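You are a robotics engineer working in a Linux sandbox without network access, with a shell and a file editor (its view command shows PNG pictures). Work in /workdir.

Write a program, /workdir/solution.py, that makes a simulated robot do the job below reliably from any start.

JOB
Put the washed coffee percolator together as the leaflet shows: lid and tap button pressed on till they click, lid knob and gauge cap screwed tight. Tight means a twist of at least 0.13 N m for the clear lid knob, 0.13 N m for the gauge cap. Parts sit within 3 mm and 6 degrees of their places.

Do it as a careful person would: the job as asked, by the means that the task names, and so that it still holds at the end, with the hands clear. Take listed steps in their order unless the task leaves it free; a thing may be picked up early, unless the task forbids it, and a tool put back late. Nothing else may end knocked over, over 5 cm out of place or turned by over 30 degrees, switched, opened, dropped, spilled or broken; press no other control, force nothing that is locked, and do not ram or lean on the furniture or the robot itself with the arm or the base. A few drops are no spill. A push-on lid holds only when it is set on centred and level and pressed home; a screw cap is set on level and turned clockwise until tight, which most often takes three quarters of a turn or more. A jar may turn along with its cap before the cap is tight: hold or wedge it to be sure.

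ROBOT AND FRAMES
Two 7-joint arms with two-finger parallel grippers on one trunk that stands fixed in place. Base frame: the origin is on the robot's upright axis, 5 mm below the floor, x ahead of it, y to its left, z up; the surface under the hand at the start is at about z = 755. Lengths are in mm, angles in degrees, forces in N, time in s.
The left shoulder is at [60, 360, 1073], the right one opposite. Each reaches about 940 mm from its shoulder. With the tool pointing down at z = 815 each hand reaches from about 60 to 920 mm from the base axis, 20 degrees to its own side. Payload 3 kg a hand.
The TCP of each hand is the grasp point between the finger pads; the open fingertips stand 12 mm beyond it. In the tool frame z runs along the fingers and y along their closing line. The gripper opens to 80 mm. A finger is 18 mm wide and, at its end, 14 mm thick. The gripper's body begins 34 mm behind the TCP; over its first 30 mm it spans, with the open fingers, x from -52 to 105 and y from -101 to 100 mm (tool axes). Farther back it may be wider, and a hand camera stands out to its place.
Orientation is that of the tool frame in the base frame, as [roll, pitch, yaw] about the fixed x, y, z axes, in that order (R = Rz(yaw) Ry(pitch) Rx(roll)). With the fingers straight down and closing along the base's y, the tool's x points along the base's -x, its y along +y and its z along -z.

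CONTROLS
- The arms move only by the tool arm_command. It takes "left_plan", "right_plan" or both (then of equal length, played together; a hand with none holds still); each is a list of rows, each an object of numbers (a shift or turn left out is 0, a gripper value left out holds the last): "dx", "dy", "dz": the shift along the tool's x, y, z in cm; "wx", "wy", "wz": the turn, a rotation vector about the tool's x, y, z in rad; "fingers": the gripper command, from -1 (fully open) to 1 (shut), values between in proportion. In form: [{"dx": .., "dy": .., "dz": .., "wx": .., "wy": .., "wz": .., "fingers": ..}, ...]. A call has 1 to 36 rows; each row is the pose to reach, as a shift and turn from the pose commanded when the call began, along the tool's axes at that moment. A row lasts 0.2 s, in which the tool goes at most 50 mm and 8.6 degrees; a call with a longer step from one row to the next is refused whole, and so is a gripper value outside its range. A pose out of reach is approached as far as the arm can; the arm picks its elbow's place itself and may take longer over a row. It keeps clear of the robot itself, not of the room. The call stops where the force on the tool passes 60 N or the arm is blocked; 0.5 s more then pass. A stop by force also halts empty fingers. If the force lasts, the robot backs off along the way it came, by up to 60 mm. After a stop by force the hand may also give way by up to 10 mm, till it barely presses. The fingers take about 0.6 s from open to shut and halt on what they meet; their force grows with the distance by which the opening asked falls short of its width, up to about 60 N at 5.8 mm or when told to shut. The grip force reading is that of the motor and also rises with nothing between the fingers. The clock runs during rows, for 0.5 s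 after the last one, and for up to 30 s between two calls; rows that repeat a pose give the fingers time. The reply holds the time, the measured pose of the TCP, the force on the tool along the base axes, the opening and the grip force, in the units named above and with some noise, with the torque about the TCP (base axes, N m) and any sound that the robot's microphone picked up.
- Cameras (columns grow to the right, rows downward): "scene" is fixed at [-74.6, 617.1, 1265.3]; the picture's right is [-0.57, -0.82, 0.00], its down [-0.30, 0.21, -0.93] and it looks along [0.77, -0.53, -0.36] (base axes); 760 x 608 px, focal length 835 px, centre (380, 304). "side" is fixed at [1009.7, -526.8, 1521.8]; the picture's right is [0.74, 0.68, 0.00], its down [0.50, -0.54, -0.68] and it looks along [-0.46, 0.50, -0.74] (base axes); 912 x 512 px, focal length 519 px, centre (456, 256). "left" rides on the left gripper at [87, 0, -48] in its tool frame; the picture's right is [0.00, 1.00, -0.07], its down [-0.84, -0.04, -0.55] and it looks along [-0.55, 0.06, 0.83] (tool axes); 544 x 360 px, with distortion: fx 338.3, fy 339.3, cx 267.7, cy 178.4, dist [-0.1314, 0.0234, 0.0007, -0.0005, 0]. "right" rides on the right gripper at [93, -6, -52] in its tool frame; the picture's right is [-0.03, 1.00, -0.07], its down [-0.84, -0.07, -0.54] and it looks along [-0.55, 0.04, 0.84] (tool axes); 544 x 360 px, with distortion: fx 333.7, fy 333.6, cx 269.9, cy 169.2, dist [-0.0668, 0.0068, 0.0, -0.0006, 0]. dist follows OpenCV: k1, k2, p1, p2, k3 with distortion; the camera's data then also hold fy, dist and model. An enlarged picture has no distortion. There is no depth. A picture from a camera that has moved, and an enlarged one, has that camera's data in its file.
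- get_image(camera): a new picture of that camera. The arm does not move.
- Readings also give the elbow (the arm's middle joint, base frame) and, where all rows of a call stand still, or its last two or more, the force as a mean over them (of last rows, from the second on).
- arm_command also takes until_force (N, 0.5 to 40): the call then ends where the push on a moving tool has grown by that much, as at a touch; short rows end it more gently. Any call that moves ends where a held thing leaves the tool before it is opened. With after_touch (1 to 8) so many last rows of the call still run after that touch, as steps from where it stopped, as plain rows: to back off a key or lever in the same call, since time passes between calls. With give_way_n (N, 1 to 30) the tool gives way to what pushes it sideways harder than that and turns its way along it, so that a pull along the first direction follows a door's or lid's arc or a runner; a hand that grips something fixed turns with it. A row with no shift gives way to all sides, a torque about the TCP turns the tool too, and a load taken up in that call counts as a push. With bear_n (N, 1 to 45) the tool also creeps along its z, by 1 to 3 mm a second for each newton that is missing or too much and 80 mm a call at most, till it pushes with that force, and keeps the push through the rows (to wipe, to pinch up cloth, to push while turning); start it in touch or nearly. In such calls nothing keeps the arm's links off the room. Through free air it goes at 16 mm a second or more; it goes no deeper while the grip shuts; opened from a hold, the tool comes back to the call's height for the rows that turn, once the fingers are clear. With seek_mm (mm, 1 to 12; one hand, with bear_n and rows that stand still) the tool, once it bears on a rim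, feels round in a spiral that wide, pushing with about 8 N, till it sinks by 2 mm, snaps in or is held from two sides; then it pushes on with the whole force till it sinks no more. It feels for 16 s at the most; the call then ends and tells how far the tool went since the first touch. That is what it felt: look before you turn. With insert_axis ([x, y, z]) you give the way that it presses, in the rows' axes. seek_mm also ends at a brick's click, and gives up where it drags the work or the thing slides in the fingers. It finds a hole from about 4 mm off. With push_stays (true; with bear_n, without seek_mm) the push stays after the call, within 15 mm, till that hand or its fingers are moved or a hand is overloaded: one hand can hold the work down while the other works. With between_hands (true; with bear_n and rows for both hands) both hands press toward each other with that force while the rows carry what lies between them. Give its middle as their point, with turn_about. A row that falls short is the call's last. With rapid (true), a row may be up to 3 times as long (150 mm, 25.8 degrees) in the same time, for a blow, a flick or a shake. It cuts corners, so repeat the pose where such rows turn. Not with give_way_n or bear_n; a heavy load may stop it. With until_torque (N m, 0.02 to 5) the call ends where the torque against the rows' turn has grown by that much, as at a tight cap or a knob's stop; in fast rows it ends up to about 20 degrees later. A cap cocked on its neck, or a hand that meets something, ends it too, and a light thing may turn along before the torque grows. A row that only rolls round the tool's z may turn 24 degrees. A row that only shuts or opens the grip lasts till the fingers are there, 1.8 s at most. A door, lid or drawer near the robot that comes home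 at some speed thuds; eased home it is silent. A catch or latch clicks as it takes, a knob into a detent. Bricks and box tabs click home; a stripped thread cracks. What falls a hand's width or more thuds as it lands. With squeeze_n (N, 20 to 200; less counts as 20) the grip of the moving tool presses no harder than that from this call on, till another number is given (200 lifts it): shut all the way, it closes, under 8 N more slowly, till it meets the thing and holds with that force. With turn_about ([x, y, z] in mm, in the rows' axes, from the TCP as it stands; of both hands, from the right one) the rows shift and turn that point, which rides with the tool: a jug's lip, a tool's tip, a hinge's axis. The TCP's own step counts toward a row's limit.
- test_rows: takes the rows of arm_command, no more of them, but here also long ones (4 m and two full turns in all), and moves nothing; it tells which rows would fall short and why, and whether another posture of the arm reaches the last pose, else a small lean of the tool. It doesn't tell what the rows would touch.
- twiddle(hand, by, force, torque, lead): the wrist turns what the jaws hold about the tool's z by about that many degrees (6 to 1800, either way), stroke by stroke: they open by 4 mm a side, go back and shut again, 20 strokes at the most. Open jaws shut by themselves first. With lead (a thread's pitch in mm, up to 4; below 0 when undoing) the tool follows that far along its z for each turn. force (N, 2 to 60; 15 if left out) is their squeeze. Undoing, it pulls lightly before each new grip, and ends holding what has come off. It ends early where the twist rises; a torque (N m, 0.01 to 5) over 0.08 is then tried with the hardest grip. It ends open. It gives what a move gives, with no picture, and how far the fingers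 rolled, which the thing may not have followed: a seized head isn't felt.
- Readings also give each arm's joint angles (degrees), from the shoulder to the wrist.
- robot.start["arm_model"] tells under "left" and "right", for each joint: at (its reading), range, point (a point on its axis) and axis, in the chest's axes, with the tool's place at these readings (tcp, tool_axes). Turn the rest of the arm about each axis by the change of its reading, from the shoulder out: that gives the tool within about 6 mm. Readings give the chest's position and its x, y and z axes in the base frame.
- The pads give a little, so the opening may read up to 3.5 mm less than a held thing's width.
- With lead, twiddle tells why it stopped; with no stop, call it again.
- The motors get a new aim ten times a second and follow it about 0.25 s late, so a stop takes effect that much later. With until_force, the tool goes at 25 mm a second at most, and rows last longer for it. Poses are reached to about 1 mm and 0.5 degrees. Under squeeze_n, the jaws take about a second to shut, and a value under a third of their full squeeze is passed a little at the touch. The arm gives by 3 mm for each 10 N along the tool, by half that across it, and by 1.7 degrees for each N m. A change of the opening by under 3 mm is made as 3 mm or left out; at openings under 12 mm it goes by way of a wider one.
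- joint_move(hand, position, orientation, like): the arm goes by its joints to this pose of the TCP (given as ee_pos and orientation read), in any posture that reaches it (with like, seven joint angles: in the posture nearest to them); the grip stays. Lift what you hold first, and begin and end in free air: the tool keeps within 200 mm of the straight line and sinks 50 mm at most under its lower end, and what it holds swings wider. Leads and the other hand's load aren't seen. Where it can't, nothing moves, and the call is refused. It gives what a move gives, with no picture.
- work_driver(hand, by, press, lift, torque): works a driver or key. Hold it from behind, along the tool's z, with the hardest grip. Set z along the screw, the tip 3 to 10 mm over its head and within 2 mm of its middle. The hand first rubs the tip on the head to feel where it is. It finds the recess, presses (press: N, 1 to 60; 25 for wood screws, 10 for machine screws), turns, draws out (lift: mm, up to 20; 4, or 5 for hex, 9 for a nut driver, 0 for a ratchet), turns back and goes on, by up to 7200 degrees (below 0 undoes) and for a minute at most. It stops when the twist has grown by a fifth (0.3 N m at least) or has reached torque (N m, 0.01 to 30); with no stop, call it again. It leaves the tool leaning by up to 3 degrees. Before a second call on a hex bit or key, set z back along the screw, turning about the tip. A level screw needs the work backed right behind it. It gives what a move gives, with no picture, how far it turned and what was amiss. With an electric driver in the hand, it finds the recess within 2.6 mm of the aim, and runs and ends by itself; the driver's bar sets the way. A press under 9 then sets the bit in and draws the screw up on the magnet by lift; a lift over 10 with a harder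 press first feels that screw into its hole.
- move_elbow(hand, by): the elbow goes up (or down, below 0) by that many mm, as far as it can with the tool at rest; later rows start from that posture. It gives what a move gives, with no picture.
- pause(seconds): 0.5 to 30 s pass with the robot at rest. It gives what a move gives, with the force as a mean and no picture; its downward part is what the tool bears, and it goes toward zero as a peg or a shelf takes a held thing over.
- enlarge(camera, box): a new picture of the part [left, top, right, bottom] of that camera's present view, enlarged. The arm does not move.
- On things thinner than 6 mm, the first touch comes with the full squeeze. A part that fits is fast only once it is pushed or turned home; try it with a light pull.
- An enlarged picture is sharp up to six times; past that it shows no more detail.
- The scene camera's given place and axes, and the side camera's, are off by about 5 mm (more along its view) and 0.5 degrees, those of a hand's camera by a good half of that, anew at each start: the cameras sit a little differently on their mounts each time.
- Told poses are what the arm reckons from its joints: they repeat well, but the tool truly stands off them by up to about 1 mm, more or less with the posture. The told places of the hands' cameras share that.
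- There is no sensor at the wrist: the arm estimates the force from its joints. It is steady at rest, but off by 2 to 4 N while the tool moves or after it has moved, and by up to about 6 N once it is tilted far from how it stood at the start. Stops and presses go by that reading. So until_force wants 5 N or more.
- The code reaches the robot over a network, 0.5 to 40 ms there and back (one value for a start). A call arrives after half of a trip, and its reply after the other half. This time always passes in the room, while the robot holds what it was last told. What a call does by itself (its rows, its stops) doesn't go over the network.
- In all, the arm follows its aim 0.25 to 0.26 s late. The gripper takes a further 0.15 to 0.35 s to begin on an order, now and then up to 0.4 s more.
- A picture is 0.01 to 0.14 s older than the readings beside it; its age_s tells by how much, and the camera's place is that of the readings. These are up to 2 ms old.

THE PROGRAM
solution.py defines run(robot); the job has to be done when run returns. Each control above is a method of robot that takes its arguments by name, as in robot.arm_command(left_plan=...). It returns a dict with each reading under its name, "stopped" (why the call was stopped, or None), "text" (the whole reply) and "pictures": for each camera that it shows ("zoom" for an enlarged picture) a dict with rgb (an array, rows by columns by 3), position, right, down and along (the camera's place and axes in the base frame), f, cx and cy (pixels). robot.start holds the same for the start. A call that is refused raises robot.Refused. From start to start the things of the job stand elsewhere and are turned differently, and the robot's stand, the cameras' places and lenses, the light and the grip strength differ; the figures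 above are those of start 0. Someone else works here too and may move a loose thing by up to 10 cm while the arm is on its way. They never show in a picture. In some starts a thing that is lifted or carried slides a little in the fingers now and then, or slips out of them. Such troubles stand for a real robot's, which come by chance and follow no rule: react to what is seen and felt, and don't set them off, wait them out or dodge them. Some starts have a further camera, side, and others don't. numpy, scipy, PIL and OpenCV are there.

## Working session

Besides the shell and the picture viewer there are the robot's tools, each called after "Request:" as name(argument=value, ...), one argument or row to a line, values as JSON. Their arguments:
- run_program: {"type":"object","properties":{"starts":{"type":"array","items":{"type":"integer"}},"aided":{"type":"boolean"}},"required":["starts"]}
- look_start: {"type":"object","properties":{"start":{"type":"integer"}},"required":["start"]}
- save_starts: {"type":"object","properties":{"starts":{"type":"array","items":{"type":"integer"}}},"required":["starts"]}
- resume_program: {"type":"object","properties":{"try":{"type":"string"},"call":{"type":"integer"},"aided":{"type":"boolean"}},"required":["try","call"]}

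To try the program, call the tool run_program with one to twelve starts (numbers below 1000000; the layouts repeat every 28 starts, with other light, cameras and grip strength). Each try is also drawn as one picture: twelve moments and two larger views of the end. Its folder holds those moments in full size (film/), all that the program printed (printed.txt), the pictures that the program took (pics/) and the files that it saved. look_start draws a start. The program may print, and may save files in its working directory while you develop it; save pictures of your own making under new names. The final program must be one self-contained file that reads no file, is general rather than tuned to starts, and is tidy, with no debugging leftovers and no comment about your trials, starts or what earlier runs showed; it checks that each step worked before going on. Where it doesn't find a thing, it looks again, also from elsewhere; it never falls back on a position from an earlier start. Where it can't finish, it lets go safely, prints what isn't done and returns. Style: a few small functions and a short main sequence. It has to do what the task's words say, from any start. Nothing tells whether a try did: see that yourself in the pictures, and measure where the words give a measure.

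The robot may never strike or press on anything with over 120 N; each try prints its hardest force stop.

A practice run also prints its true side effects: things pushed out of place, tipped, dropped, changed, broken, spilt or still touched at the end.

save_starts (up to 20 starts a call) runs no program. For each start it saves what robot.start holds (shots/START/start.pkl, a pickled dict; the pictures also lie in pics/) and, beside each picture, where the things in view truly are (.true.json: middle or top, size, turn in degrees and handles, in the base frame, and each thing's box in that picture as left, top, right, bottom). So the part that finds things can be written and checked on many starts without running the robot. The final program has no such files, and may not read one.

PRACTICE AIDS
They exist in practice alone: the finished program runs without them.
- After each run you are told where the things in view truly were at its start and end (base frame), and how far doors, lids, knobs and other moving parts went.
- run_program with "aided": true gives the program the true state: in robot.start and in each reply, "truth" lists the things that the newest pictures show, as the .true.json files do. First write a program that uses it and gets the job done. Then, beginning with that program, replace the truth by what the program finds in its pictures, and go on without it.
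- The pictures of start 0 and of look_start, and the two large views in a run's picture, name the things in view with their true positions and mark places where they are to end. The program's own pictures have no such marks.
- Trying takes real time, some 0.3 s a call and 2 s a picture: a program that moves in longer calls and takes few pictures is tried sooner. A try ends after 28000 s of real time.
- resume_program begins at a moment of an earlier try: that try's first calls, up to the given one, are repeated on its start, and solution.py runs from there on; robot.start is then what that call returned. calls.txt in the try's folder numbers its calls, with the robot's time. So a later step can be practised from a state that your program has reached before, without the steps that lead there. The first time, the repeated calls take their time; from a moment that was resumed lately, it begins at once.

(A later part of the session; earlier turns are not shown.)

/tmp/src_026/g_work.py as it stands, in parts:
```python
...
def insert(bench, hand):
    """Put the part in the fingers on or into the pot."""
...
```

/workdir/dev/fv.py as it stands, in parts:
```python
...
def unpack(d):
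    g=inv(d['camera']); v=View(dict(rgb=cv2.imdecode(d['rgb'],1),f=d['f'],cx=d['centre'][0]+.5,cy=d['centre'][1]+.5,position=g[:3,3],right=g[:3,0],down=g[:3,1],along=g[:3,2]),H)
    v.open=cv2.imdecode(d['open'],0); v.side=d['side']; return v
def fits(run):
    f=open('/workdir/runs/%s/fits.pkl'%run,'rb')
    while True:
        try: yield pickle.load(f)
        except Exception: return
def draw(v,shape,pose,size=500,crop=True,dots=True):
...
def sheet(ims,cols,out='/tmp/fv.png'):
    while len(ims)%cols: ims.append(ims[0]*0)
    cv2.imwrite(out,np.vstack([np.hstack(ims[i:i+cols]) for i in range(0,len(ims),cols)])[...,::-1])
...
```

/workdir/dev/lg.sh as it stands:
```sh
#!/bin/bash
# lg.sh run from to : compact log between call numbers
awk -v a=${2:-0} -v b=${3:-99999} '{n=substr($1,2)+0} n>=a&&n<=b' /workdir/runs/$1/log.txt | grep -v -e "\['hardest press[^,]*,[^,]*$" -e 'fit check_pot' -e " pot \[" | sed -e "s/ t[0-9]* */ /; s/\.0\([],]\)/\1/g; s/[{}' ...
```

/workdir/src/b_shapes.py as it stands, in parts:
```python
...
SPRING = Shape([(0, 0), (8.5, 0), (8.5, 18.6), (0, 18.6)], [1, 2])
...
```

Request:
run_program(
  starts=[0,6,12,25,20,1],
  aided=true,
)

```text
start 0: the program ran to its end; ended at 823 s after 541 calls; force stops 0; side effects: none; picture: runs/026_start0/film.png
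truly, at the start (base frame, mm): coffee percolator middle [643.0, 19.0, 856.0], turned -103.0 degrees; pump stem middle [598.0, 340.0, 838.0], turned 171.0 degrees; basket spring middle [502.0, 253.0, 770.0], turned 120.0 degrees; brass collar middle [724.0, 253.0, 765.0], turned -82.0 degrees; coffee basket middle [626.0, 245.0, 781.0], turned -14.0 degrees; spreader plate middle [755.0, 350.0, 769.0], turned -16.0 degrees; gauge tube middle [666.0, -297.0, 823.0], turned 17.0 degrees; percolator lid middle [775.0, -223.0, 776.0], turned -179.0 degrees; clear lid knob middle [641.0, -216.0, 774.0], turned -79.0 degrees; gauge cap middle [596.0, -239.0, 773.0], turned -122.0 degrees; tap button middle [632.0, -287.0, 771.0], turned 14.0 degrees; green parts tray middle [718.0, -239.0, 767.0], turned -73.0 degrees; green parts tray middle [634.0, 311.0, 763.0], turned -87.0 degrees; coffee percolator leaflet middle [883.0, 41.0, 1042.0], turned -84.0 degrees; mash mill crank middle [1055.0, 150.0, 1070.0], turned to -0.0 degrees (shut 0.0, open 360.0)
truly, at the end (base frame, mm): coffee percolator middle [645.0, 24.0, 856.0], turned -117.0 degrees; pump stem middle [667.0, 12.0, 876.0], turned 127.0 degrees; brass collar middle [668.0, 12.0, 888.0], turned -155.0 degrees; coffee basket middle [667.0, 12.0, 914.0], turned -25.0 degrees; spreader plate middle [667.0, 12.0, 943.0], turned -58.0 degrees; gauge tube middle [577.0, -12.0, 877.0], turned 14.0 degrees; percolator lid middle [667.0, 13.0, 964.0], turned -147.0 degrees; clear lid knob middle [667.0, 13.0, 987.0], turned -108.0 degrees; gauge cap middle [576.0, -12.0, 939.0], turned -107.0 degrees; tap button middle [632.0, -287.0, 771.0], turned 14.0 degrees
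truly, parts that move: mash mill crank turns from 0 (shut) to 360 (open) degrees: -0 at the start, -0 to -0 on the way, -0 at the end; cheese grater crank turns from 0 (shut) to 360 (open) degrees: -0 at the start, -0 to -0 on the way, -0 at the end
Trouble: the spreader plate is not where it was seen
Trouble: something is in the way of the pot's handle
Trouble: something is in the way of the pot's handle
Trouble: something is in the way of the pot's handle
Trouble: something is in the way of the pot's handle
too many attempts
t 822.7 calls 541 cpu 111

start 6: the program ran to its end; ended at 588 s after 316 calls; force stops 0; side effects: none; picture: runs/026_start6/film.png
truly, at the start (base frame, mm): coffee percolator middle [723.0, 96.0, 855.0], turned -69.0 degrees; pump stem middle [712.0, 403.0, 776.0], turned 108.0 degrees; basket spring middle [807.0, 254.0, 768.0], turned 84.0 degrees; brass collar middle [604.0, 292.0, 764.0], turned 93.0 degrees; coffee basket middle [687.0, 288.0, 780.0], turned -83.0 degrees; spreader plate middle [725.0, 424.0, 771.0], turned 17.0 degrees; gauge tube middle [720.0, -219.0, 822.0], turned 3.0 degrees; percolator lid middle [827.0, -161.0, 775.0], turned -3.0 degrees; clear lid knob middle [728.0, -100.0, 773.0], turned -19.0 degrees; gauge cap middle [655.0, -212.0, 772.0], turned -58.0 degrees; tap button middle [645.0, -127.0, 770.0], turned -169.0 degrees; green parts tray middle [689.0, 341.0, 761.0], turned -83.0 degrees; green parts tray middle [776.0, -166.0, 766.0], turned -86.0 degrees
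truly, at the end (base frame, mm): coffee percolator middle [723.0, 96.0, 855.0], turned -69.0 degrees; pump stem middle [644.0, -89.0, 774.0], turned -96.0 degrees; basket spring middle [807.0, 255.0, 768.0], turned 84.0 degrees; brass collar middle [604.0, 292.0, 764.0], turned 93.0 degrees; coffee basket middle [688.0, 289.0, 780.0], turned -82.0 degrees; spreader plate middle [728.0, 421.0, 768.0], turned 19.0 degrees; gauge tube middle [724.0, -220.0, 822.0], turned 2.0 degrees; percolator lid middle [831.0, -163.0, 775.0], turned -4.0 degrees; clear lid knob middle [741.0, -94.0, 773.0], turned -19.0 degrees; gauge cap middle [659.0, -213.0, 772.0], turned -59.0 degrees; tap button middle [639.0, -139.0, 770.0], turned -168.0 degrees; coffee percolator leaflet middle [966.0, 122.0, 1041.0], turned -83.0 degrees
truly, parts that move: mash mill crank turns from 0 (shut) to 360 (open) degrees: -0 at the start, -0 to -0 on the way, -0 at the end
Trouble: the pump stem is not where it was seen
Trouble: row 1 steps farther than a row can; nothing moved
Trouble: something is in the way of the pump stem
Trouble: the right hand fell short
too many attempts
t 588.4 calls 314 cpu 581

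start 12: the program ran to its end; ended at 513 s after 322 calls; force stops 1, the hardest at 89 N; side effects: perk left tray tipped; perk left tray was pushed out of place; picture: runs/026_start12/film.png
truly, at the start (base frame, mm): coffee percolator middle [696.0, 83.0, 854.0], turned 87.0 degrees; pump stem middle [875.0, 366.0, 835.0], turned -71.0 degrees; basket spring middle [745.0, 214.0, 763.0], turned -56.0 degrees; brass collar middle [826.0, 441.0, 757.0], turned 102.0 degrees; coffee basket middle [695.0, 338.0, 774.0], turned -136.0 degrees; spreader plate middle [858.0, 278.0, 761.0], turned -103.0 degrees; gauge tube middle [744.0, -208.0, 820.0], turned 177.0 degrees; percolator lid middle [866.0, -94.0, 769.0], turned 172.0 degrees; clear lid knob middle [720.0, -109.0, 767.0], turned -72.0 degrees; gauge cap middle [697.0, -196.0, 766.0], turned -132.0 degrees; tap button middle [650.0, -115.0, 764.0], turned -35.0 degrees; green parts tray middle [799.0, -148.0, 760.0], turned -78.0 degrees; green parts tray middle [748.0, 334.0, 754.0], turned -86.0 degrees; coffee percolator leaflet middle [1004.0, 131.0, 1034.0], turned -83.0 degrees
truly, at the end (base frame, mm): coffee percolator middle [713.0, 79.0, 854.0], turned -83.0 degrees; pump stem middle [738.0, 82.0, 875.0], turned -149.0 degrees; basket spring middle [722.0, 193.0, 948.0], turned -42.0 degrees; brass collar middle [792.0, 530.0, 752.0], turned -112.0 degrees; coffee basket middle [692.0, 312.0, 806.0], turned -151.0 degrees; spreader plate middle [800.0, 315.0, 800.0], turned -172.0 degrees; gauge tube middle [744.0, -208.0, 820.0], turned 177.0 degrees; percolator lid middle [866.0, -94.0, 769.0], turned 172.0 degrees; clear lid knob middle [720.0, -109.0, 767.0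], turned -72.0 degrees; gauge cap middle [697.0, -196.0, 766.0], turned -132.0 degrees; tap button middle [650.0, -115.0, 764.0], turned -35.0 degrees; green parts tray middle [725.0, 259.0, 846.0], turned -82.0 degrees
truly, parts that move: mash mill crank turns from 0 (shut) to 360 (open) degrees: -0 at the start, -0 to -0 on the way, -0 at the end
Trouble: the basket spring does not go on
Trouble: the basket spring is not where it was seen
Trouble: stopped in row 8 (left hand): the force on the tool passed its limit at 89 N (the readings are from after the stop); the commanded pose is now the measured one
Trouble: something is in the way of the lid knob
too many attempts
t 512.7 calls 322 cpu 308

start 25: the program ran to its end; ended at 1024 s after 654 calls; force stops 0; side effects: none; picture: runs/026_start25/film.png
truly, at the start (base frame, mm): coffee percolator middle [661.0, 6.0, 848.0], turned -99.0 degrees; pump stem middle [598.0, 309.0, 829.0], turned 176.0 degrees; basket spring middle [536.0, 159.0, 760.0], turned 51.0 degrees; brass collar middle [797.0, 170.0, 755.0], turned 170.0 degrees; coffee basket middle [626.0, 207.0, 771.0], turned -144.0 degrees; spreader plate middle [727.0, 298.0, 759.0], turned 126.0 degrees; gauge tube middle [666.0, -335.0, 815.0], turned 165.0 degrees; percolator lid middle [772.0, -261.0, 767.0], turned -31.0 degrees; clear lid knob middle [638.0, -194.0, 765.0], turned 96.0 degrees; gauge cap middle [588.0, -329.0, 764.0], turned -32.0 degrees; tap button middle [572.0, -248.0, 761.0], turned 122.0 degrees; green parts tray middle [650.0, 261.0, 752.0], turned -91.0 degrees; green parts tray middle [703.0, -284.0, 758.0], turned -92.0 degrees; coffee percolator leaflet middle [912.0, 21.0, 1032.0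], turned -89.0 degrees
truly, at the end (base frame, mm): coffee percolator middle [667.0, 9.0, 848.0], turned -109.0 degrees; pump stem middle [690.0, 1.0, 868.0], turned 142.0 degrees; basket spring middle [691.0, 1.0, 867.0], turned 63.0 degrees; brass collar middle [691.0, 0.0, 882.0], turned 74.0 degrees; coffee basket middle [691.0, 0.0, 907.0], turned -164.0 degrees; spreader plate middle [691.0, 0.0, 937.0], turned 91.0 degrees; gauge tube middle [604.0, -37.0, 869.0], turned 173.0 degrees; percolator lid middle [691.0, 1.0, 959.0], turned 7.0 degrees; clear lid knob middle [691.0, 1.0, 982.0], turned -177.0 degrees; gauge cap middle [603.0, -37.0, 927.0], turned 13.0 degrees; tap button middle [587.0, 37.0, 829.0], turned -90.0 degrees
truly, parts that move: mash mill crank turns from 0 (shut) to 360 (open) degrees: -0 at the start, -0 to -0 on the way, -0 at the end; cheese grater crank turns from 0 (shut) to 360 (open) degrees: -0 at the start, -0 to -0 on the way, -0 at the end
Trouble: something is in the way of the brass collar
The percolator is put together.
t 1024.0 calls 654 cpu 135

start 20: the program ran to its end; ended at 728 s after 305 calls; force stops 0; side effects: none; picture: runs/026_start20/film.png
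truly, at the start (base frame, mm): coffee percolator middle [579.0, -131.0, 864.0], turned -109.0 degrees; pump stem middle [586.0, 204.0, 845.0], turned 170.0 degrees; basket spring middle [719.0, -142.0, 767.0], turned 117.0 degrees; brass collar middle [548.0, 145.0, 767.0], turned 156.0 degrees; coffee basket middle [672.0, 92.0, 784.0], turned -138.0 degrees; spreader plate middle [673.0, 225.0, 771.0], turned 76.0 degrees; gauge tube middle [499.0, -460.0, 830.0], turned 20.0 degrees; percolator lid middle [669.0, -415.0, 779.0], turned -47.0 degrees; clear lid knob middle [559.0, -346.0, 777.0], turned 86.0 degrees; gauge cap middle [461.0, -424.0, 776.0], turned 49.0 degrees; tap button middle [481.0, -307.0, 773.0], turned -120.0 degrees; green parts tray middle [676.0, 158.0, 764.0], turned -92.0 degrees; green parts tray middle [601.0, -406.0, 769.0], turned -107.0 degrees; coffee percolator leaflet middle [846.0, -157.0, 1043.0], turned -97.0 degrees
truly, at the end (base frame, mm): coffee percolator middle [499.0, -133.0, 864.0], turned -108.0 degrees; pump stem middle [522.0, -142.0, 886.0], turned -176.0 degrees; basket spring middle [719.0, -142.0, 767.0], turned 117.0 degrees; brass collar middle [548.0, 145.0, 767.0], turned 156.0 degrees; coffee basket middle [672.0, 92.0, 784.0], turned -138.0 degrees; spreader plate middle [673.0, 225.0, 771.0], turned 76.0 degrees; gauge tube middle [499.0, -460.0, 830.0], turned 20.0 degrees; percolator lid middle [669.0, -415.0, 779.0], turned -47.0 degrees; clear lid knob middle [559.0, -346.0, 777.0], turned 86.0 degrees; gauge cap middle [461.0, -424.0, 776.0], turned 49.0 degrees; tap button middle [481.0, -307.0, 773.0], turned -120.0 degrees
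truly, parts that move: mash mill crank turns from 0 (shut) to 360 (open) degrees: -0 at the start, -0 to -0 on the way, -0 at the end; cheese grater crank turns from 0 (shut) to 360 (open) degrees: -0 at the start, -0 to -0 on the way, -0 at the end; citrus press lever turns from 0 (shut) to 80 (open) degrees: -0 at the start, -0 to -0 on the way, -0 at the end
Trouble: the basket spring cannot be reached safely
Trouble: the basket spring cannot be reached safely
Trouble: the basket spring cannot be reached safely
Trouble: the basket spring cannot be reached safely
too many attempts
t 727.6 calls 305 cpu 438

start 1: the program ran to its end; ended at 1095 s after 708 calls; force stops 0; side effects: none; picture: runs/026_start1/film.png
truly, at the start (base frame, mm): coffee percolator middle [633.0, 146.0, 844.0], turned -77.0 degrees; pump stem middle [615.0, 361.0, 826.0], turned 7.0 degrees; basket spring middle [650.0, 323.0, 756.0], turned 98.0 degrees; brass collar middle [503.0, 476.0, 751.0], turned -64.0 degrees; coffee basket middle [481.0, 339.0, 767.0], turned -114.0 degrees; spreader plate middle [678.0, 477.0, 757.0], turned -144.0 degrees; gauge tube middle [570.0, -155.0, 811.0], turned 62.0 degrees; percolator lid middle [725.0, -54.0, 762.0], turned 123.0 degrees; clear lid knob middle [591.0, -30.0, 760.0], turned 149.0 degrees; gauge cap middle [538.0, -139.0, 759.0], turned -157.0 degrees; tap button middle [535.0, -56.0, 757.0], turned -54.0 degrees; green parts tray middle [557.0, 413.0, 748.0], turned -83.0 degrees; green parts tray middle [648.0, -83.0, 753.0], turned -85.0 degrees; coffee percolator leaflet middle [834.0, 197.0, 1028.0], turned -83.0 degrees
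truly, at the end (base frame, mm): coffee percolator middle [578.0, 126.0, 844.0], turned -100.0 degrees; pump stem middle [602.0, 121.0, 865.0], turned -47.0 degrees; basket spring middle [603.0, 121.0, 864.0], turned -21.0 degrees; brass collar middle [602.0, 121.0, 878.0], turned 2.0 degrees; coffee basket middle [603.0, 121.0, 904.0], turned -49.0 degrees; spreader plate middle [603.0, 121.0, 934.0], turned 148.0 degrees; gauge tube middle [522.0, 70.0, 866.0], turned 61.0 degrees; percolator lid middle [603.0, 122.0, 956.0], turned -174.0 degrees; clear lid knob middle [603.0, 122.0, 979.0], turned -56.0 degrees; gauge cap middle [522.0, 70.0, 924.0], turned -16.0 degrees; tap button middle [493.0, 141.0, 826.0], turned -168.0 degrees
truly, parts that move: mash mill crank turns from 0 (shut) to 360 (open) degrees: -0 at the start, -0 to -0 on the way, -0 at the end
Trouble: the right hand fell short
Trouble: the tap button is not where it was seen
Trouble: the right hand fell short
Trouble: the tap button is not where it was seen
too many attempts
t 1095.4 calls 708 cpu 200
```

```bash
cd /workdir && grep -n -e "==" -e TROUBLE runs/026_start0/log.txt | cut -c1-150; W=200 dev/lg.sh 026_start0 455 500
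```

```text
2:#30 t39 == pump stem 
33:#95 t150 == basket spring 
49:#126 t196 == brass collar 
65:#156 t241 == coffee basket 
81:#189 t287 == spreader plate 
88:#198 t300 !! TROUBLE the spreader plate is not where it was seen @ ['fetch', 'pick', 'take_hold', 'need'] true [699.0, 348.0, 769.0] tilt 0 z[761.0
89:#202 t308 == spreader plate again
111:#260 t394 == lid 
139:#316 t474 == lid knob 
188:#412 t626 == gauge tube 
204:#445 t677 == gauge cap 
223:#482 t734 !! TROUBLE something is in the way of the pot's handle @ ['fasten', 'hold_handle', 'reach', 'need'] true [576.0, -12.0, 939.0] tilt 0 z[
224:#487 t744 == gauge cap again
234:#500 t760 !! TROUBLE something is in the way of the pot's handle @ ['fasten', 'hold_handle', 'reach', 'need'] true [576.0, -12.0, 939.0] tilt 0 z[
235:#505 t770 == gauge cap again
245:#518 t787 !! TROUBLE something is in the way of the pot's handle @ ['fasten', 'hold_handle', 'reach', 'need'] true [576.0, -12.0, 939.0] tilt 0 z[
246:#523 t797 == gauge cap again
256:#536 t813 !! TROUBLE something is in the way of the pot's handle @ ['fasten', 'hold_handle', 'reach', 'need'] true [576.0, -12.0, 939.0] tilt 0 z[
#456 right force: 6 [596.6 -238.6 781.7] yaw 0 F [-0.3 0.4 -0.1] Tz -0.02 w 41.2 
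#457 right squeeze_n: 45 [596.5 -238.5 781.6] yaw 0 F [-0.2 0.3 0] Tz -0.01 w 25.4 
#459 plan_insertion right risk 0.29 [577.95 -11.92 944.69] [15.4 0.3 -0.2] up [0. 0. 118.]
#465 fit see_load CAP [0.52 0.17] d [-0.5 0.15 0.02] at [577.9 -11.5 967.5] tilt 0.3 true [577 -11 968] tilt 0 z[955 981]
#465 load [-0.48 0.15 22.11] swing -0.3 at [577.9 -11.5 967.5] H [0.35 0.37 0.37 0.33 0.31 0.33]
#466 fit see_site GAUGE [0.66] d [-0.74 0.15 0.] at [577.3 -11.8 914.8] tilt 0.0 
#470 right force: 6 [576.6 -12. 948.1] yaw 16 F [0 0.4 -1.1] Tz 0.07 w 25.4 ["STOP force]
#481 left force: 6 [716.5 84.2 943.9] yaw -125 F [1.1 1.1 -2] Tz 0.28 w 74.1 ["STOP force]
#482 left force: 6 [717.7 84.1 943.9] yaw -124 F [-0.2 1 -0.9] Tz 0.18 w 74.1 ["STOP force]
#482 !! TROUBLE something is in the way of the pots handle @ [fasten hold_handle reach need] true [576 -12 939] tilt 0 z[926 952]
#487 == gauge cap again
#491 fit shows_at CAP [0.6] d [-0.36 0.71 0.86] at [576.6 -12.4 939.3] tilt 0.0 true [576 -12 939] tilt 0 z[926 952]
#499 left force: 6 [716.4 85. 943.7] yaw -125 F [0.3 -0.4 -1.5] Tz 0.16 w 74.1 ["STOP force]
#500 left force: 6 [716.9 85.3 944.1] yaw -124 F [-0.6 0.2 0.5] Tz 0.31 w 74.1 ["STOP force]
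#500 !! TROUBLE something is in the way of the pots handle @ [fasten hold_handle reach need] true [576 -12 939] tilt 0 z[926 952]
```

View /workdir/runs/026_start0/film.png

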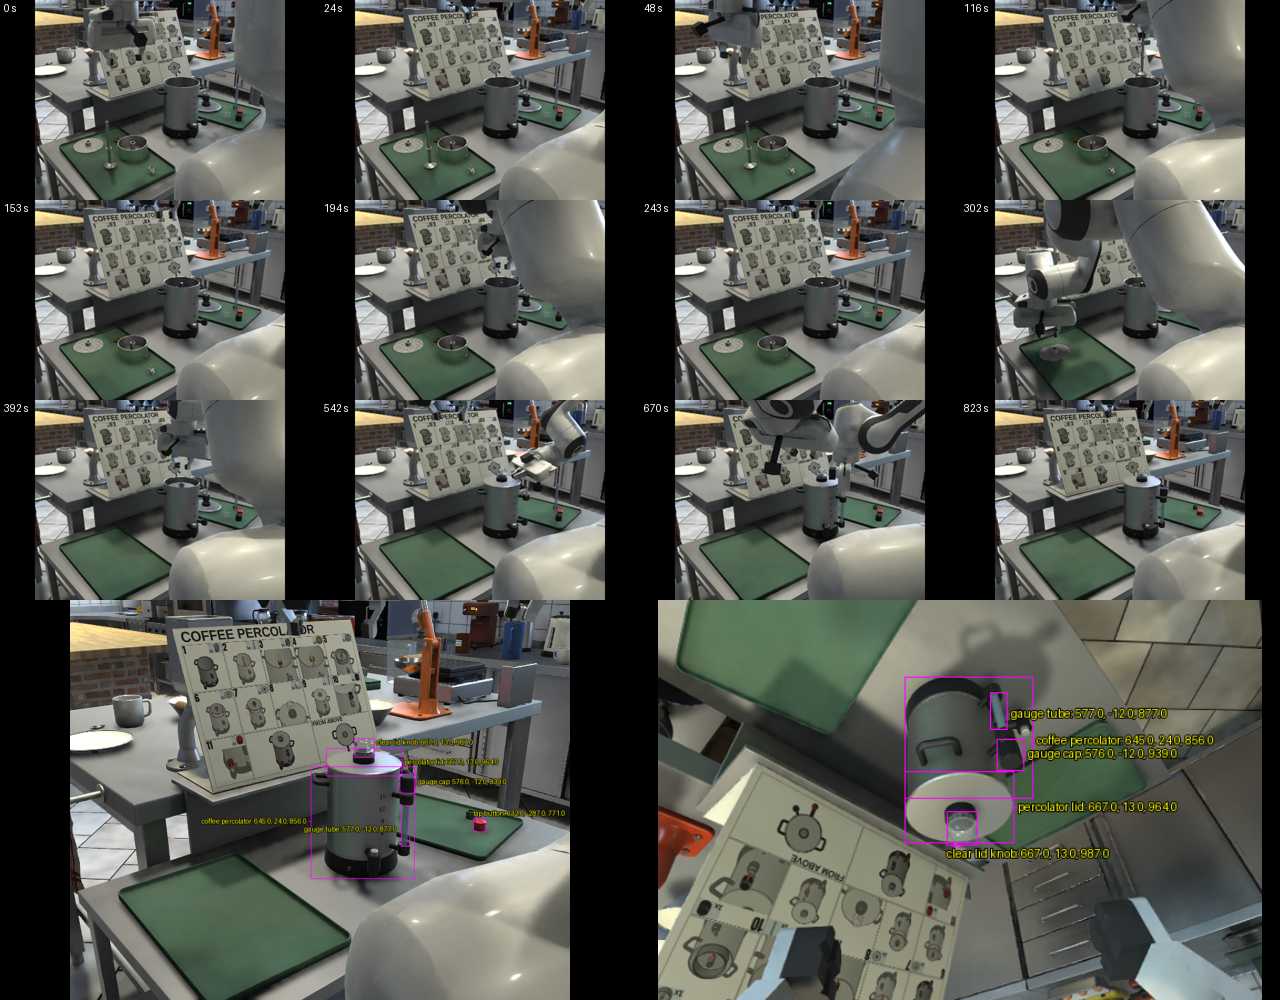

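```bash
cd /workdir && for s in 0 25 1; do grep -e "==" -e " pot \[" runs/026_start$s/log.txt | awk '/==/{printf "\n%s %s %s:", $1,$4,$5} /pot \[/{for(i=1;i<=NF;i++) if($i=="face") printf " %s/%s",$(i+1),$NF}' | tail -n +6; echo; done; W=170 dev/lg.sh 026_start0 345 412 | grep -v squeeze
```

```text
#189 spreader plate: 167.0/167.0
#202 spreader plate: 167.0/167.0
#260 lid : 167.0/167.0 167.0/167.0 167.0/167.0
#316 lid knob: 166.5/167.0 167.0/167.0 152.5/153.0
#412 gauge tube: 152.5/153.0
#445 gauge cap: 152.5/153.0 152.5/153.0
#487 gauge cap: 153.0/153.0 153.0/153.0
#505 gauge cap: 152.5/153.0 153.0/153.0
#523 gauge cap: 153.0/153.0 153.0/153.0
#206 coffee basket: 164.5/165.0
#239 spreader plate: 164.5/165.0
#271 lid : 164.5/165.0 164.5/165.0 164.5/165.0
#327 lid knob: 165.0/165.0 164.5/165.0 165.0/165.0
#421 gauge tube: 165.0/165.0
#454 gauge cap: 165.0/165.0 165.0/165.0 163.5/163.0
#585 tap button: 163.5/163.0 163.0/163.0 160.5/161.0
#195 spreader plate: -166.0/-166.0
#228 lid : -166.0/-166.0 -166.0/-166.0 -166.0/-166.0
#285 lid knob: -166.0/-166.0 -165.5/-165.0 171.0/171.0
#390 gauge tube: 171.0/171.0
#420 gauge cap: 171.0/171.0 171.0/171.0 170.0/170.0
#551 tap button: 170.0/170.0 170.0/170.0
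#608 tap button: 170.0/170.0
#648 tap button: 170.0/170.0 170.0/170.0
#670 tap button: 170.0/170.0
#352 right force: 6 [652.5 -39.8 973.4] yaw 75 F [-1.1 0.9 -0.4] Tz -0.15 w 0.0 
#356 right force: 6 [653.1 -41. 972.8] yaw 75 F [-0.8 0.5 -1.7] Tz -0.05 w 0.0 ["STOP force]
#357 right bear_n: 25 push_stays: True [654.2 -40.9 972.2] yaw 76 F [-0.1 0.5 23.9] Tz -0.02 w 0.0 
#363 fit take_hold KNOB [0.53 0.52] d [-0.25 -0.11 -2.83] at [666.8 12.6 990.5] tilt 1.6 true [667 13 992] tilt 0 z[978 1006]
#363 fit take_hold KNOB [0.5 0.48] d [-0.95 0.92 -1.21] at [666.1 13.6 992.2] tilt 0.0 true [667 13 992] tilt 0 z[978 1006]
#365 left force: 6 [665.9 13.3 993.1] yaw -60 F [1 0 1.8] Tz 0.09 w 50.5 
#370 left torque: 0.35 [667.4 13.5 992.1] yaw -150 F [4.4 -0.5 1.4] Tz 0.02 w 34.1 
#374 left torque: 0.35 [667.1 13.7 991.4] yaw -150 F [3.6 1 -0.3] Tz 0.12 w 34.1 
#378 left torque: 0.35 [665.9 13.4 990.5] yaw -149 F [-1.6 1.8 2] Tz 0.06 w 34.1 
#382 left torque: 0.35 [666.1 13.8 989.8] yaw -149 F [0.1 1.1 -0.2] Tz 0.17 w 34.1 
#386 left torque: 0.35 [665.2 13.6 988.9] yaw -150 F [-3.9 2.5 0.4] Tz 0.2 w 34.1 
#390 left torque: 0.35 [665.2 13.8 988.4] yaw -149 F [-3.3 3.2 0.6] Tz 0.11 w 34.1 
#394 left torque: 0.35 [665.2 14.1 987.6] yaw -148 F [-3.5 2 -0.5] Tz 0.09 w 34.1 
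#398 left torque: 0.35 [666.8 11. 988.4] yaw -83 F [3.4 -2.1 0.8] Tz 0.22 w 34.1 [STOP torque]
#399 left [666.7 11. 988.4] yaw -87 F [1.4 -3.1 1.2] Tz 0.25 w 34.1 
#400 left [666.6 11. 988.4] yaw -91 F [1.4 -3.9 0.7] Tz 0.13 w 34.1 
#401 left [666.7 11.3 988.3] yaw -94 F [2.4 -5.2 0] Tz 0.54 w 34.1 
#402 left [667.5 11.4 988.2] yaw -98 F [6.4 -5.3 0.9] Tz 0.65 w 34.1 
#412 fit shows_at KNOB [0.43] d [-0.25 0.25 -0.51] at [667.5 12.8 986.2] tilt 0.0 true [668 13 987] tilt 0 z[973 1001]
#412 done true [668 13 987] tilt 0 z[973 1001]
#412 == gauge tube 
```

```bash
cd /workdir && W=200 dev/lg.sh 026_start1 570 720 | grep -v -e squeeze -e torque | tail -42
```

```text
#574 fit see_load BUTTON [0.6 0.24] d [-0.22 -0.27 -0.57] at [493.4 139.5 851.1] tilt 0.3 true [493 140 851] tilt 0 z[840 862]
#574 load [6.86 -0.27 15.81] swing -23.3 at [493.4 139.5 851.1] H [0.42 0.47 0.46 0.47 0.45 0.38]
#575 fit see_site TAP [0.62] d [0.52 -0.6 0.] at [494. 140.1 796.9] tilt 0.0 
#579 right force: 6 [494.4 140.9 839.5] yaw -25 F [2.1 0.3 -2.3] Tz 0.16 w 23.8 ["STOP force]
#582 fit see_load BUTTON [0.6 0.26] d [0.57 0.08 0.37] at [492.5 140.2 850.6] tilt 0.1 true [493 140 851] tilt 0 z[840 862]
#582 load [7.4 -0.2 16.19] swing -23.2 at [492.5 140.2 850.6] H [0.43 0.44 0.41 0.43 0.34 0.36]
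#583 fit see_site TAP [0.59] d [-0.58 0.11 0.] at [492.9 140.8 796.9] tilt 0.0 
#587 right force: 6 [493.8 140.9 833.] yaw -25 F [1.2 0.1 -2.5] Tz -0.03 w 23.8 ["STOP force]
#597 left force: 6 [629. 207.4 916.2] yaw -108 F [-2.6 4.6 -0.5] Tz 0.36 w 73.9 
#603 right [447.2 103.9 1081.2] yaw -12 F [0.5 -1.4 -1.5] Tz 0.04 w 38.9 [right hand out of reach approached as far as the arm can: row 11 (row 11: the arm would meet the other arm; short by 20.0 mm a
#603 !! TROUBLE the right hand fell short @ [fasten take_hold enter move need] true [493 141 826] tilt 0 z[815 837]
#608 == tap button again
#636 search BUTTON 0.06 [501. 206. 755.] tilt 2 true [493 141 826] tilt 0 z[815 837]
#636 search BUTTON 0.06 [502. 206. 751.] tilt 89 true [493 141 826] tilt 0 z[815 837]
#636 plan_pick right risk 5.26 [500.7 205.5 761.45] [-60.51 21.76 1.33] up [0. 0. 294.]
#636 remedies []
#643 fit take_hold BUTTON [0.02 0.3] d [5.4 1.67 -0.02] at [506.2 207.4 754.7] tilt 0.5 true [493 141 826] tilt 0 z[815 837]
#643 fit take_hold BUTTON [0.04 0.24] d [6.51 -0.26 0.7] at [507.4 205.8 753.7] tilt 0.0 true [493 141 826] tilt 0 z[815 837]
#643 !! TROUBLE the tap button is not where it was seen @ [fetch pick take_hold need] true [493 141 826] tilt 0 z[815 837]
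#647 right [500.1 205.6 982.] yaw -61 F [1.4 2.3 -1.3] Tz -0.14 w 50.8 [right hand out of reach approached as far as the arm can: row 7 (row 7: the arm would meet the other arm; short by 14.0 mm and 0
#648 == tap button again
#652 fit shows_at BUTTON [0.82] d [-0.56 -0.02 1.69] at [492.8 140.7 827.2] tilt 0.0 true [493 141 826] tilt 0 z[815 837]
#659 left force: 6 [629.7 207.6 917.5] yaw -107 F [-2.5 3.2 -0.8] Tz 0.4 w 73.6 
#665 right [446. 120.3 1068.8] yaw -17 F [1.3 -1.3 -1.5] Tz 0.06 w 38.9 [right hand out of reach approached as far as the arm can: row 12 (row 12: the arm would meet the other arm; short by 25.0 mm an
#665 !! TROUBLE the right hand fell short @ [fasten take_hold enter move need] true [493 141 826] tilt 0 z[815 837]
#670 == tap button again
#698 search BUTTON 0.06 [467. 57. 753.] tilt 0 true [493 141 826] tilt 0 z[815 837]
#698 search BUTTON 0.04 [468. 58. 752.] tilt 180 true [493 141 826] tilt 0 z[815 837]
#698 plan_pick right risk 12.86 [466.55 56.94 759.61] [30. 12. -0.] up [-66. 0. 296.]
#698 remedies []
#704 fit take_hold BUTTON [0.17 0.13] d [-0.55 1.71 4.87] at [466. 58.6 757.7] tilt 3.2 true [493 141 826] tilt 0 z[815 837]
#704 fit take_hold BUTTON [0.12 0.13] d [1.16 0.95 0.32] at [467.7 57.9 753.3] tilt 0.0 true [493 141 826] tilt 0 z[815 837]
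#704 !! TROUBLE the tap button is not where it was seen @ [fetch pick take_hold need] true [493 141 826] tilt 0 z[815 837]
```

```bash
cd /workdir && W=210 dev/lg.sh 026_start6 0 720 | grep -v -e "search [^S]" -e "search S[PO]" | tail -48
```

```text
#181 right force: 6 [599.4 -67. 782.2] yaw 136 F [-1 2.7 0] Tz 0.08 w 24.3 ["STOP force]
#181 !! TROUBLE something is in the way of the pump stem @ [fetch pick take_hold reach need] true [643 -112 774] tilt 93 z[750 799]
#185 == pump stem again
#213 search STEM 0.06 [725. -228. 835.] tilt 0 true [643 -112 774] tilt 93 z[750 799]
#213 search STEM 0.14 [644. -112. 775.] tilt 92 true [643 -112 774] tilt 93 z[750 799]
#213 plan_pick right risk 7.65 [596.93 -69.16 778.19] [137.21 -37. 0.] up [0. 0. 237.]
#213 remedies [(7.1 move_ p stem) (8.4 move_ lid) (8.4 move_ d knob) (8.2 move_ e tube) (9.2 move_ ge cap) (9.4 move_ button) (9.6 g array([56. 32.])) (9.6 g array([-30. 17.])) (15.5 g array([-95. 0.])) (9.6 g 
#213 plan_pick left risk 6.07 [596.93 -69.16 777.78] [-42.79 -25. 0.] up [-52. 0. 238.]
#220 fit take_hold STEM [0.69 0.57] d [-1.4 0.66 0.7] at [642.3 -111.8 775.3] tilt 93.4 true [643 -112 774] tilt 93 z[750 799]
#222 left force: 6 [594.5 -68.6 781.1] yaw -43 F [-0.5 1 -0.7] Tz 0.11 w 24.3 ["STOP force]
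#223 left force: 6 [596.1 -69.1 778.5] yaw -42 F [-0.7 0.9 5] Tz 0.12 w 24.3 
#227 left squeeze_n: 60 [595.5 -69. 777.] yaw -43 F [0 -0.6 -0.4] Tz -0.11 w 8.4 
#229 plan_setting_down left risk 0.72 [511.56 203.91 774.89] [27.14 -24.3 -0.] up [0. 0. 241.]
#232 left force: 6 [511.9 204.2 776.2] yaw 27 F [-0.5 -0.2 -1.3] Tz 0.08 w 8.4 ["STOP force]
#234 plan_pick right risk 4.68 [511.76 203.15 774.57] [27.46 24. 0.] up [0. 0. 241.]
#234 remedies [(2.2 move_ p stem) (61.2 move_ spring) (3.6 move_ collar) (3.4 move_ basket) (7.7 move_ plate) (4.7 g array([33. -56.])) (4.7 g array([65. 0.])) (4.7 g array([-67. -67.])) (4.7 g array([-18. -30.
#234 plan_pick left risk 1.25 [511.76 203.15 771.75] [-152.54 0. 0.] up [0. 0. 244.]
#240 fit take_hold STEM [0.53 0.63] d [1.98 3.74 -5.75] at [570.2 236.2 766.7] tilt 92.2 true [572 236 774] tilt 93 z[748 800]
#242 left force: 6 [514.1 205.2 766.8] yaw -152 F [1.3 -0.7 0.6] Tz -0.05 w 24.3 
#246 left squeeze_n: 60 [513.9 205.6 766.7] yaw -152 F [1.2 -0.1 0.4] Tz -0.07 w 8.7 
#248 plan_setting_down left risk 0.53 [511.32 203.91 774.61] [-152.9 1.2 0.] up [0. 0. 241.]
#251 left force: 6 [511. 203.8 772.] yaw -153 F [0 -0.8 -0.5] Tz -0.03 w 8.4 
#253 plan_pick right risk 4.45 [511.69 203.11 777.44] [27.46 24. 0.] up [0. 0. 238.]
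#253 remedies [(2.1 move_ p stem) (61.0 move_ spring) (3.4 move_ collar) (3.3 move_ basket) (7.5 move_ plate) (4.6 g array([33. -56.])) (4.6 g array([65. 0.])) (4.6 g array([-67. -67.])) (4.6 g array([-18. -30.
#253 plan_pick left risk 1.14 [511.69 203.11 774.61] [-152.54 0. 0.] up [0. 0. 241.]
#259 fit take_hold STEM [0.47 0.63] d [0.44 3.13 -7.97] at [568.7 235.6 766.] tilt 92.9 true [569 234 774] tilt 93 z[747 801]
#261 left force: 6 [512.9 205.5 766.4] yaw -152 F [0.7 0.4 0.5] Tz -0.02 w 23.6 ["STOP force]
#262 left force: 6 [512.8 205.3 766.5] yaw -152 F [2.9 2.7 3.5] Tz 0.03 w 23.6 
#266 left squeeze_n: 60 [511.3 205.1 766.1] yaw -152 F [-0.4 3.2 11.8] Tz -0.13 w 8.7 
#268 plan_setting_down left risk 0.63 [511.04 202.55 773.85] [-152.46 -0.7 0.] up [0. 0. 242.]
#271 left force: 6 [510.7 201. 771.3] yaw -153 F [1.6 -0.3 -0.6] Tz 0.05 w 8.4 
#273 plan_pick right risk 4.61 [511.72 203.13 775.78] [27.46 24. 0.] up [0. 0. 240.]
#273 remedies [(2.2 move_ p stem) (61.2 move_ spring) (3.5 move_ collar) (3.4 move_ basket) (7.7 move_ plate) (4.7 g array([33. -56.])) (4.7 g array([65. 0.])) (4.7 g array([-67. -67.])) (4.7 g array([-18. -30.
#273 plan_pick left risk 1.20 [511.72 203.13 772.95] [-152.54 0. 0.] up [0. 0. 243.]
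#279 fit take_hold STEM [0.5 0.62] d [-1.86 -0.76 -4.28] at [566.4 231.7 768.9] tilt 93.2 true [568 231 774] tilt 93 z[747 801]
#281 left force: 6 [510.4 200.6 767.7] yaw -151 F [0.3 0.7 0] Tz 0.1 w 24.3 
#285 left squeeze_n: 60 [510. 200.7 767.6] yaw -151 F [0.6 0.1 0] Tz 0.01 w 8.0 
#287 plan_setting_down left risk 0.63 [511.7 202.67 772.1] [-152.38 -0.3 0.] up [0. 0. 243.]
#290 left force: 6 [511.7 201.8 769.5] yaw -152 F [0.8 0.1 0.1] Tz 0.02 w 8.0 
#292 plan_pick right risk 4.65 [511.74 203.14 774.98] [27.46 24. 0.] up [0. 0. 241.]
#299 fit take_hold STEM [0.74 0.67] d [0.31 -1. 0.39] at [568.6 231.5 773.1] tilt 93.3 true [569 232 774] tilt 93 z[747 801]
#301 right force: 6 [512.3 202.8 776.] yaw 28 F [-0.3 0.5 -0.7] Tz 0.12 w 24.3 
#302 right squeeze_n: 60 [512.2 202.8 776.] yaw 28 F [-0.6 0.4 -0.6] Tz 0.13 w 8.4 
#304 plan_insertion right risk 3.05 [739.98 106.41 997.33] [155.47 -69.44 -0.18] up [0. 0. 122.]
#305 right [579.3 174.4 1119.3] yaw 66 F [-0.1 -0.5 -0.7] Tz 0.16 w 8.4 [right hand out of reach approached as far as the arm can: row 10 (row 10: the arm is stretched; short by 5.0 mm and 3.0 degrees)]
#305 !! TROUBLE the right hand fell short @ [fetch insert enter move need] true [602 225 1087] tilt 65 z[1035 1140]
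#305 plan_setting_down right risk 5.96 [586.26 -73.28 774.78] [-16.76 23.9 0.] up [0. 0. 241.]
#308 right force: 6 [585.8 -72.3 774.3] yaw -17 F [-3.3 0.9 1.4] Tz 0.23 w 8.4 
```

```bash
cd /workdir && W=210 dev/lg.sh 026_start12 130 290 | grep -v -e "search [^S]" -e "search S[TO]" -e "search SPREA"| tail -48
```

```text
#137 left force: 6 [743.8 211.7 776.6] yaw -105 F [1 1.1 0.7] Tz 0.2 w 30.8 
#140 left squeeze_n: 45 [743.3 212.1 777.5] yaw -105 F [1.3 2.9 1.6] Tz 0.2 w 16.1 
#142 plan_insertion left risk 0.45 [742.37 88.85 947.22] [-108.9 23. -0.2] up [0. 0. 74.]
#148 fit see_load SPRING [0.21 0.19] d [-0.25 -0.16 0.31] at [740.5 84.3 982.4] tilt 0.7 true [743 90 980] tilt 4 z[969 991]
#148 load [14.85 -0.3 26.63] swing -22.2 at [741.5 87.7 977.7] H [0.2 0.32 0.3 0.21 0.31 0.23]
#149 fit see_site RIM [0.09] d [1.16 -2.99 0.] at [743.5 86. 959.6] tilt 0.0 
#150 fit see_site RIM [0.4] d [-1.42 -9.18 0.] at [740.9 79.9 959.6] tilt 0.0 
#154 left force: 6 [742.8 82.8 1001.1] yaw -110 F [-0.1 4 6] Tz 0.2 w 14.3 ["STOP force]
#157 fit see_load SPRING [0.4 0.19] d [-0.74 0.19 -0.19] at [742.9 89.4 979.] tilt 1.1 true [745 93 980] tilt 5 z[969 991]
#157 load [14.1 -0.11 26.44] swing -22.2 at [742.9 89.4 979.] H [0.3 0.32 0.32 0.3 0.33 0.26]
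#158 fit see_site RIM [0.06] d [0.73 -3.66 0.] at [743.1 85.4 959.6] tilt 0.0 
#159 fit see_site RIM [0.38] d [0.26 -1.52 0.] at [742.6 87.5 959.6] tilt 0.0 
#163 left force: 6 [743.6 84.4 1001.9] yaw -109 F [0.7 1 8.4] Tz 0.07 w 14.0 ["STOP force]
#166 fit see_load SPRING [0.36 0.16] d [0.21 -0.07 0.1] at [742.9 89.7 978.4] tilt 0.9 true [745 94 980] tilt 5 z[969 991]
#166 load [14.31 -0.18 26.55] swing -22.1 at [742.9 89.7 978.4] H [0.26 0.31 0.3 0.32 0.31 0.25]
#167 fit see_site RIM [0.08] d [1.22 -3.87 0.] at [743.6 85.2 959.6] tilt 0.0 
#168 fit see_site RIM [0.39] d [-0.37 -3.51 0.] at [742. 85.5 959.6] tilt 0.0 
#172 left force: 6 [743.7 82. 1000.5] yaw -109 F [2 3.2 7.2] Tz 0.07 w 13.6 ["STOP force]
#175 fit see_load SPRING [0.37 0.16] d [0.42 -0.09 0.16] at [742.9 89.5 978.5] tilt 1.2 true [745 94 980] tilt 5 z[969 991]
#175 load [14.74 -0.27 26.7] swing -22.1 at [742.9 89.5 978.5] H [0.26 0.28 0.28 0.3 0.29 0.28]
#176 fit see_site RIM [0.07] d [1.31 -3.01 0.] at [743.7 86. 959.6] tilt 0.0 
#177 fit see_site RIM [0.37] d [0.14 -1.54 0.] at [742.5 87.5 959.6] tilt 0.0 
#181 left force: 6 [743.3 84.1 994.7] yaw -109 F [0.1 -0.2 0.7] Tz 0.18 w 2.4 [heard: thud "STOP force]
#181 [(stopped "STOP force]
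#181 !! TROUBLE the basket spring does not go on @ [fetch insert] true [732 183 953] tilt 55 z[938 968]
#186 == basket spring again
#190 fit shows_at SPRING [0.17] d [-2.54 2.14 -3.72] at [738.7 82.5 869.5] tilt 0.0 true [727 187 945] tilt 52 z[930 961]
#193 fit shows_at SPRING [0.2] d [-0.6 0.52 -1.07] at [740.7 80.8 872.2] tilt 0.0 true [727 187 945] tilt 52 z[930 961]
#220 search SPRING 0.06 [818. 299. 761.] tilt 0 true [727 187 945] tilt 52 z[930 961]
#220 search SPRING 0.11 [664. 351. 763.] tilt 105 true [727 187 945] tilt 52 z[930 961]
#220 plan_pick left risk 26.75 [663.53 352.79 768.47] [110.33 -45. 0.] up [0. 0. 254.]
#220 remedies [(1.6 move_ spring) (2.1 move_ basket) (4.1 g array([95. 0.])) (4.1 g array([-56. -33.])) (4.1 g array([34. -9.])) (4.1 g array([-30. 17.])) (4.1 g array([46. 46.]))]
#220 plan_pick left risk 0.59 [663.53 352.79 765.27] [-69.67 0. 0.] up [0. 0. 256.]
#226 fit take_hold SPRING [0.33 0.13] d [2.43 2.36 -2.53] at [666.6 353.4 760.1] tilt 111.1 true [727 187 946] tilt 52 z[930 961]
#226 !! TROUBLE the basket spring is not where it was seen @ [fetch move_aside pick take_hold need] true [727 187 946] tilt 52 z[930 961]
#230 == basket spring again
#234 fit shows_at SPRING [0.21] d [-0.66 0.86 -1.7] at [740.5 81.1 871.6] tilt 0.0 true [727 187 946] tilt 52 z[930 961]
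#237 fit shows_at SPRING [0.12] d [-1.54 2.75 -0.19] at [739.6 83. 873.1] tilt 0.0 true [727 187 946] tilt 52 z[930 961]
#264 search SPRING 0.06 [769. 345. 761.] tilt 0 true [727 187 946] tilt 52 z[930 961]
#264 search SPRING 0.09 [652. 345. 761.] tilt 96 true [727 187 946] tilt 52 z[930 961]
#264 plan_pick left risk 13.69 [651.66 346.94 768.07] [104.72 -45. 0.] up [0. 0. 254.]
#264 remedies [(3.5 move_ spring) (2.3 move_ plate) (6.0 g array([95. 0.])) (5.9 g array([34. -9.])) (5.8 g array([-56. -33.])) (5.7 g array([46. 46.])) (6.0 g array([-30. 17.]))]
#264 plan_pick left risk 0.07 [702.73 316.78 768.82] [-45. 0. 0.] up [0. 0. 253.]
#269 left [708. 319.4 869.8] yaw -45 F [-0.1 1.4 5.8] Tz 0.02 w 36.0 [STOP force]
#269 !! TROUBLE STOP force]
#273 == basket spring again
#277 fit shows_at SPRING [0.22] d [-0.39 0.95 -1.51] at [740.7 81.1 871.8] tilt 0.0 true [726 186 947] tilt 47 z[932 963]
#280 fit shows_at SPRING [0.09] d [-1.88 2.55 -1.56] at [739.2 82.7 871.7] tilt 0.0 true [726 186 947] tilt 47 z[932 963]
```

```bash
cd /workdir && W=210 dev/lg.sh 026_start12 125 137 | tail -7;  W=230 dev/lg.sh 026_start6 0 180 | grep -v -e "search [^S]" -e "search S[PO]" -e remedies -e squeeze | tail -40; n=$(grep "take_hold SPRING" runs/026_start12/log.txt | head -1 | cut -d' ' -f1 | tr -d '#'); OMP_NUM_THREADS=1 python3 - <<E
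import sys; sys.path.insert(0,'dev')
from fv import *
ims=[]
for n,who,sn,vs,pose,fr,ab,p,f in fits('026_start12'):
    if (n==$n and len(ims)<2) or n==148:
        ims+=[draw(unpack(d),SPRING,p,crop=False,dots=False) for d in vs]
sheet(ims,2)
E
```

```text
#126 fit shows_at STEM [0.62] d [-0.05 -0.5 -1.99] at [742.5 88.6 873.] tilt 0.0 true [742 89 875] tilt 0 z[793 957]
#126 done true [742 89 875] tilt 0 z[793 957]
#126 == basket spring 
#129 plan_pick left risk 3.56 [744.56 213.88 777.45] [-105. 23. -0.] up [0. 64. 244.]
#135 fit take_hold SPRING [0.57 0.45] d [-0.93 0.16 0.94] at [743.6 214. 762.6] tilt 1.2 true [745 214 763] tilt 0 z[753 773]
#135 fit take_hold SPRING [0.58 0.49] d [-1.23 -1.02 -0.08] at [743.3 212.9 761.2] tilt 0.0 true [745 214 763] tilt 0 z[753 773]
#137 left force: 6 [743.8 211.7 776.6] yaw -105 F [1 1.1 0.7] Tz 0.2 w 30.8 
#4 fit find_pot RIM [0.54 0.42] d [4.09 -2.77 -1.12] at [744.1 102.2 951.5] tilt 0.0 
#30 == pump stem 
#58 search STEM 0.05 [732. -99. 835.] tilt 0 true [712 403 776] tilt 92 z[748 803]
#58 search STEM 0.12 [712. 404. 776.] tilt 90 true [712 403 776] tilt 92 z[748 803]
#58 plan_pick left risk 40.00 [650.92 385.02 780.79] [-162.41 24. 0.] up [0. 0. 235.]
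#58 plan_pick left risk 0.63 [650.92 385.02 777.96] [17.59 0. 0.] up [0. 0. 238.]
#64 fit take_hold STEM [0.62 0.36] d [-1.04 -1.74 0.56] at [710.7 402.6 776.1] tilt 88.3 true [712 403 776] tilt 92 z[748 803]
#66 left force: 6 [649.5 384. 780.3] yaw 17 F [1.7 0.4 -0.4] Tz 0.06 w 23.9 
#69 plan_setting_down left risk 0.34 [540.66 319.09 785.56] [41.66 -1.7 0.] up [0. 0. 230.]
#72 left force: 6 [540.4 318.8 782.3] yaw 42 F [0.3 0.4 -1.5] Tz 0.21 w 8.4 
#74 plan_pick right risk 4.70 [539.82 318.49 786.56] [41.62 24. 0.] up [0. 0. 229.]
#74 plan_pick left risk 0.92 [539.82 318.49 783.74] [-138.38 0. 0.] up [0. 0. 232.]
#80 fit take_hold STEM [0.23 0.2] d [7.89 -6.43 -0.7] at [595.4 354.4 778.2] tilt 88.8 true [603 344 771] tilt 95 z[737 805]
#80 !! TROUBLE the pump stem is not where it was seen @ [fetch move_aside pick take_hold need] true [603 344 771] tilt 95 z[737 805]
#84 == pump stem again
#112 search STEM 0.05 [723. -225. 835.] tilt 0 true [603 344 771] tilt 95 z[737 805]
#112 search STEM 0.11 [602. 345. 771.] tilt 96 true [603 344 771] tilt 95 z[737 805]
#112 plan_pick right risk 9.33 [548.9 310.44 775.27] [212.91 -37. 0.] up [0. 0. 240.]
#119 fit take_hold STEM [0.51 0.62] d [0.26 0.92 -0.22] at [602.4 345.8 771.1] tilt 98.8 true [603 344 771] tilt 95 z[737 805]
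#121 right force: 6 [550.2 310.7 774.] yaw -146 F [0 2.1 3.3] Tz 0.11 w 24.3 
#127 plan_insertion right risk 1.98 [733.56 105.68 971.15] [-9.19 59.24 0.3] up [0. 0. 147.]
#128 right [573.6 281.3 1118.2] yaw -179 F [-0.8 2.4 -1.1] Tz 0.05 w 8.4 [right hand out of reach approached as far as the arm can: row 9 (row 9: the arm is stretched; short by 10.0 mm and 10.0 degrees)]
#128 !! TROUBLE row 1 steps farther than a row can; nothing moved @ [fetch insert enter move command] true [631 282 1090] tilt 72 z[1042 1139]
#130 left [631. 361.8 1232.2] yaw -55 F [1.5 4.4 2.5] Tz -0.39 w 48.3 [left hand out of reach approached as far as the arm can: row 8 (row 8: the arm would meet the other arm; short by 19.0 mm and 0.0]
#130 plan_setting_down right risk 7.71 [597.73 -72.06 776.54] [162.84 -39.6 0.] up [0. 0. 239.]
#133 right force: 6 [597.1 -70.8 778.8] yaw 163 F [-1.4 1.8 0.2] Tz 0.04 w 8.4 ["STOP force]
#137 == pump stem again
#142 fit shows_at STEM [0.24] d [-0.16 0.65 -0.88] at [745.4 104.5 872.9] tilt 0.0 true [644 -112 774] tilt 93 z[749 800]
#145 fit shows_at STEM [0.08] d [-0.52 -0.72 -1.92] at [745.1 103.1 871.9] tilt 0.0 true [644 -112 774] tilt 93 z[749 800]
#172 search STEM 0.04 [722. -220. 835.] tilt 0 true [644 -112 774] tilt 93 z[749 800]
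#172 search STEM 0.15 [645. -111. 776.] tilt 90 true [644 -112 774] tilt 93 z[749 800]
#172 plan_pick right risk 3.05 [599.09 -66.38 782.38] [135.91 -45. 0.] up [0. 0. 234.]
#178 fit take_hold STEM [0.45 0.44] d [0.64 -0.65 -3.53] at [645.5 -111.4 772.3] tilt 92.5 true [644 -112 774] tilt 93 z[749 800]
#180 right force: 6 [600.3 -67. 782.1] yaw 136 F [-1.3 1.9 -0.7] Tz 0.13 w 24.3 ["STOP force]
```

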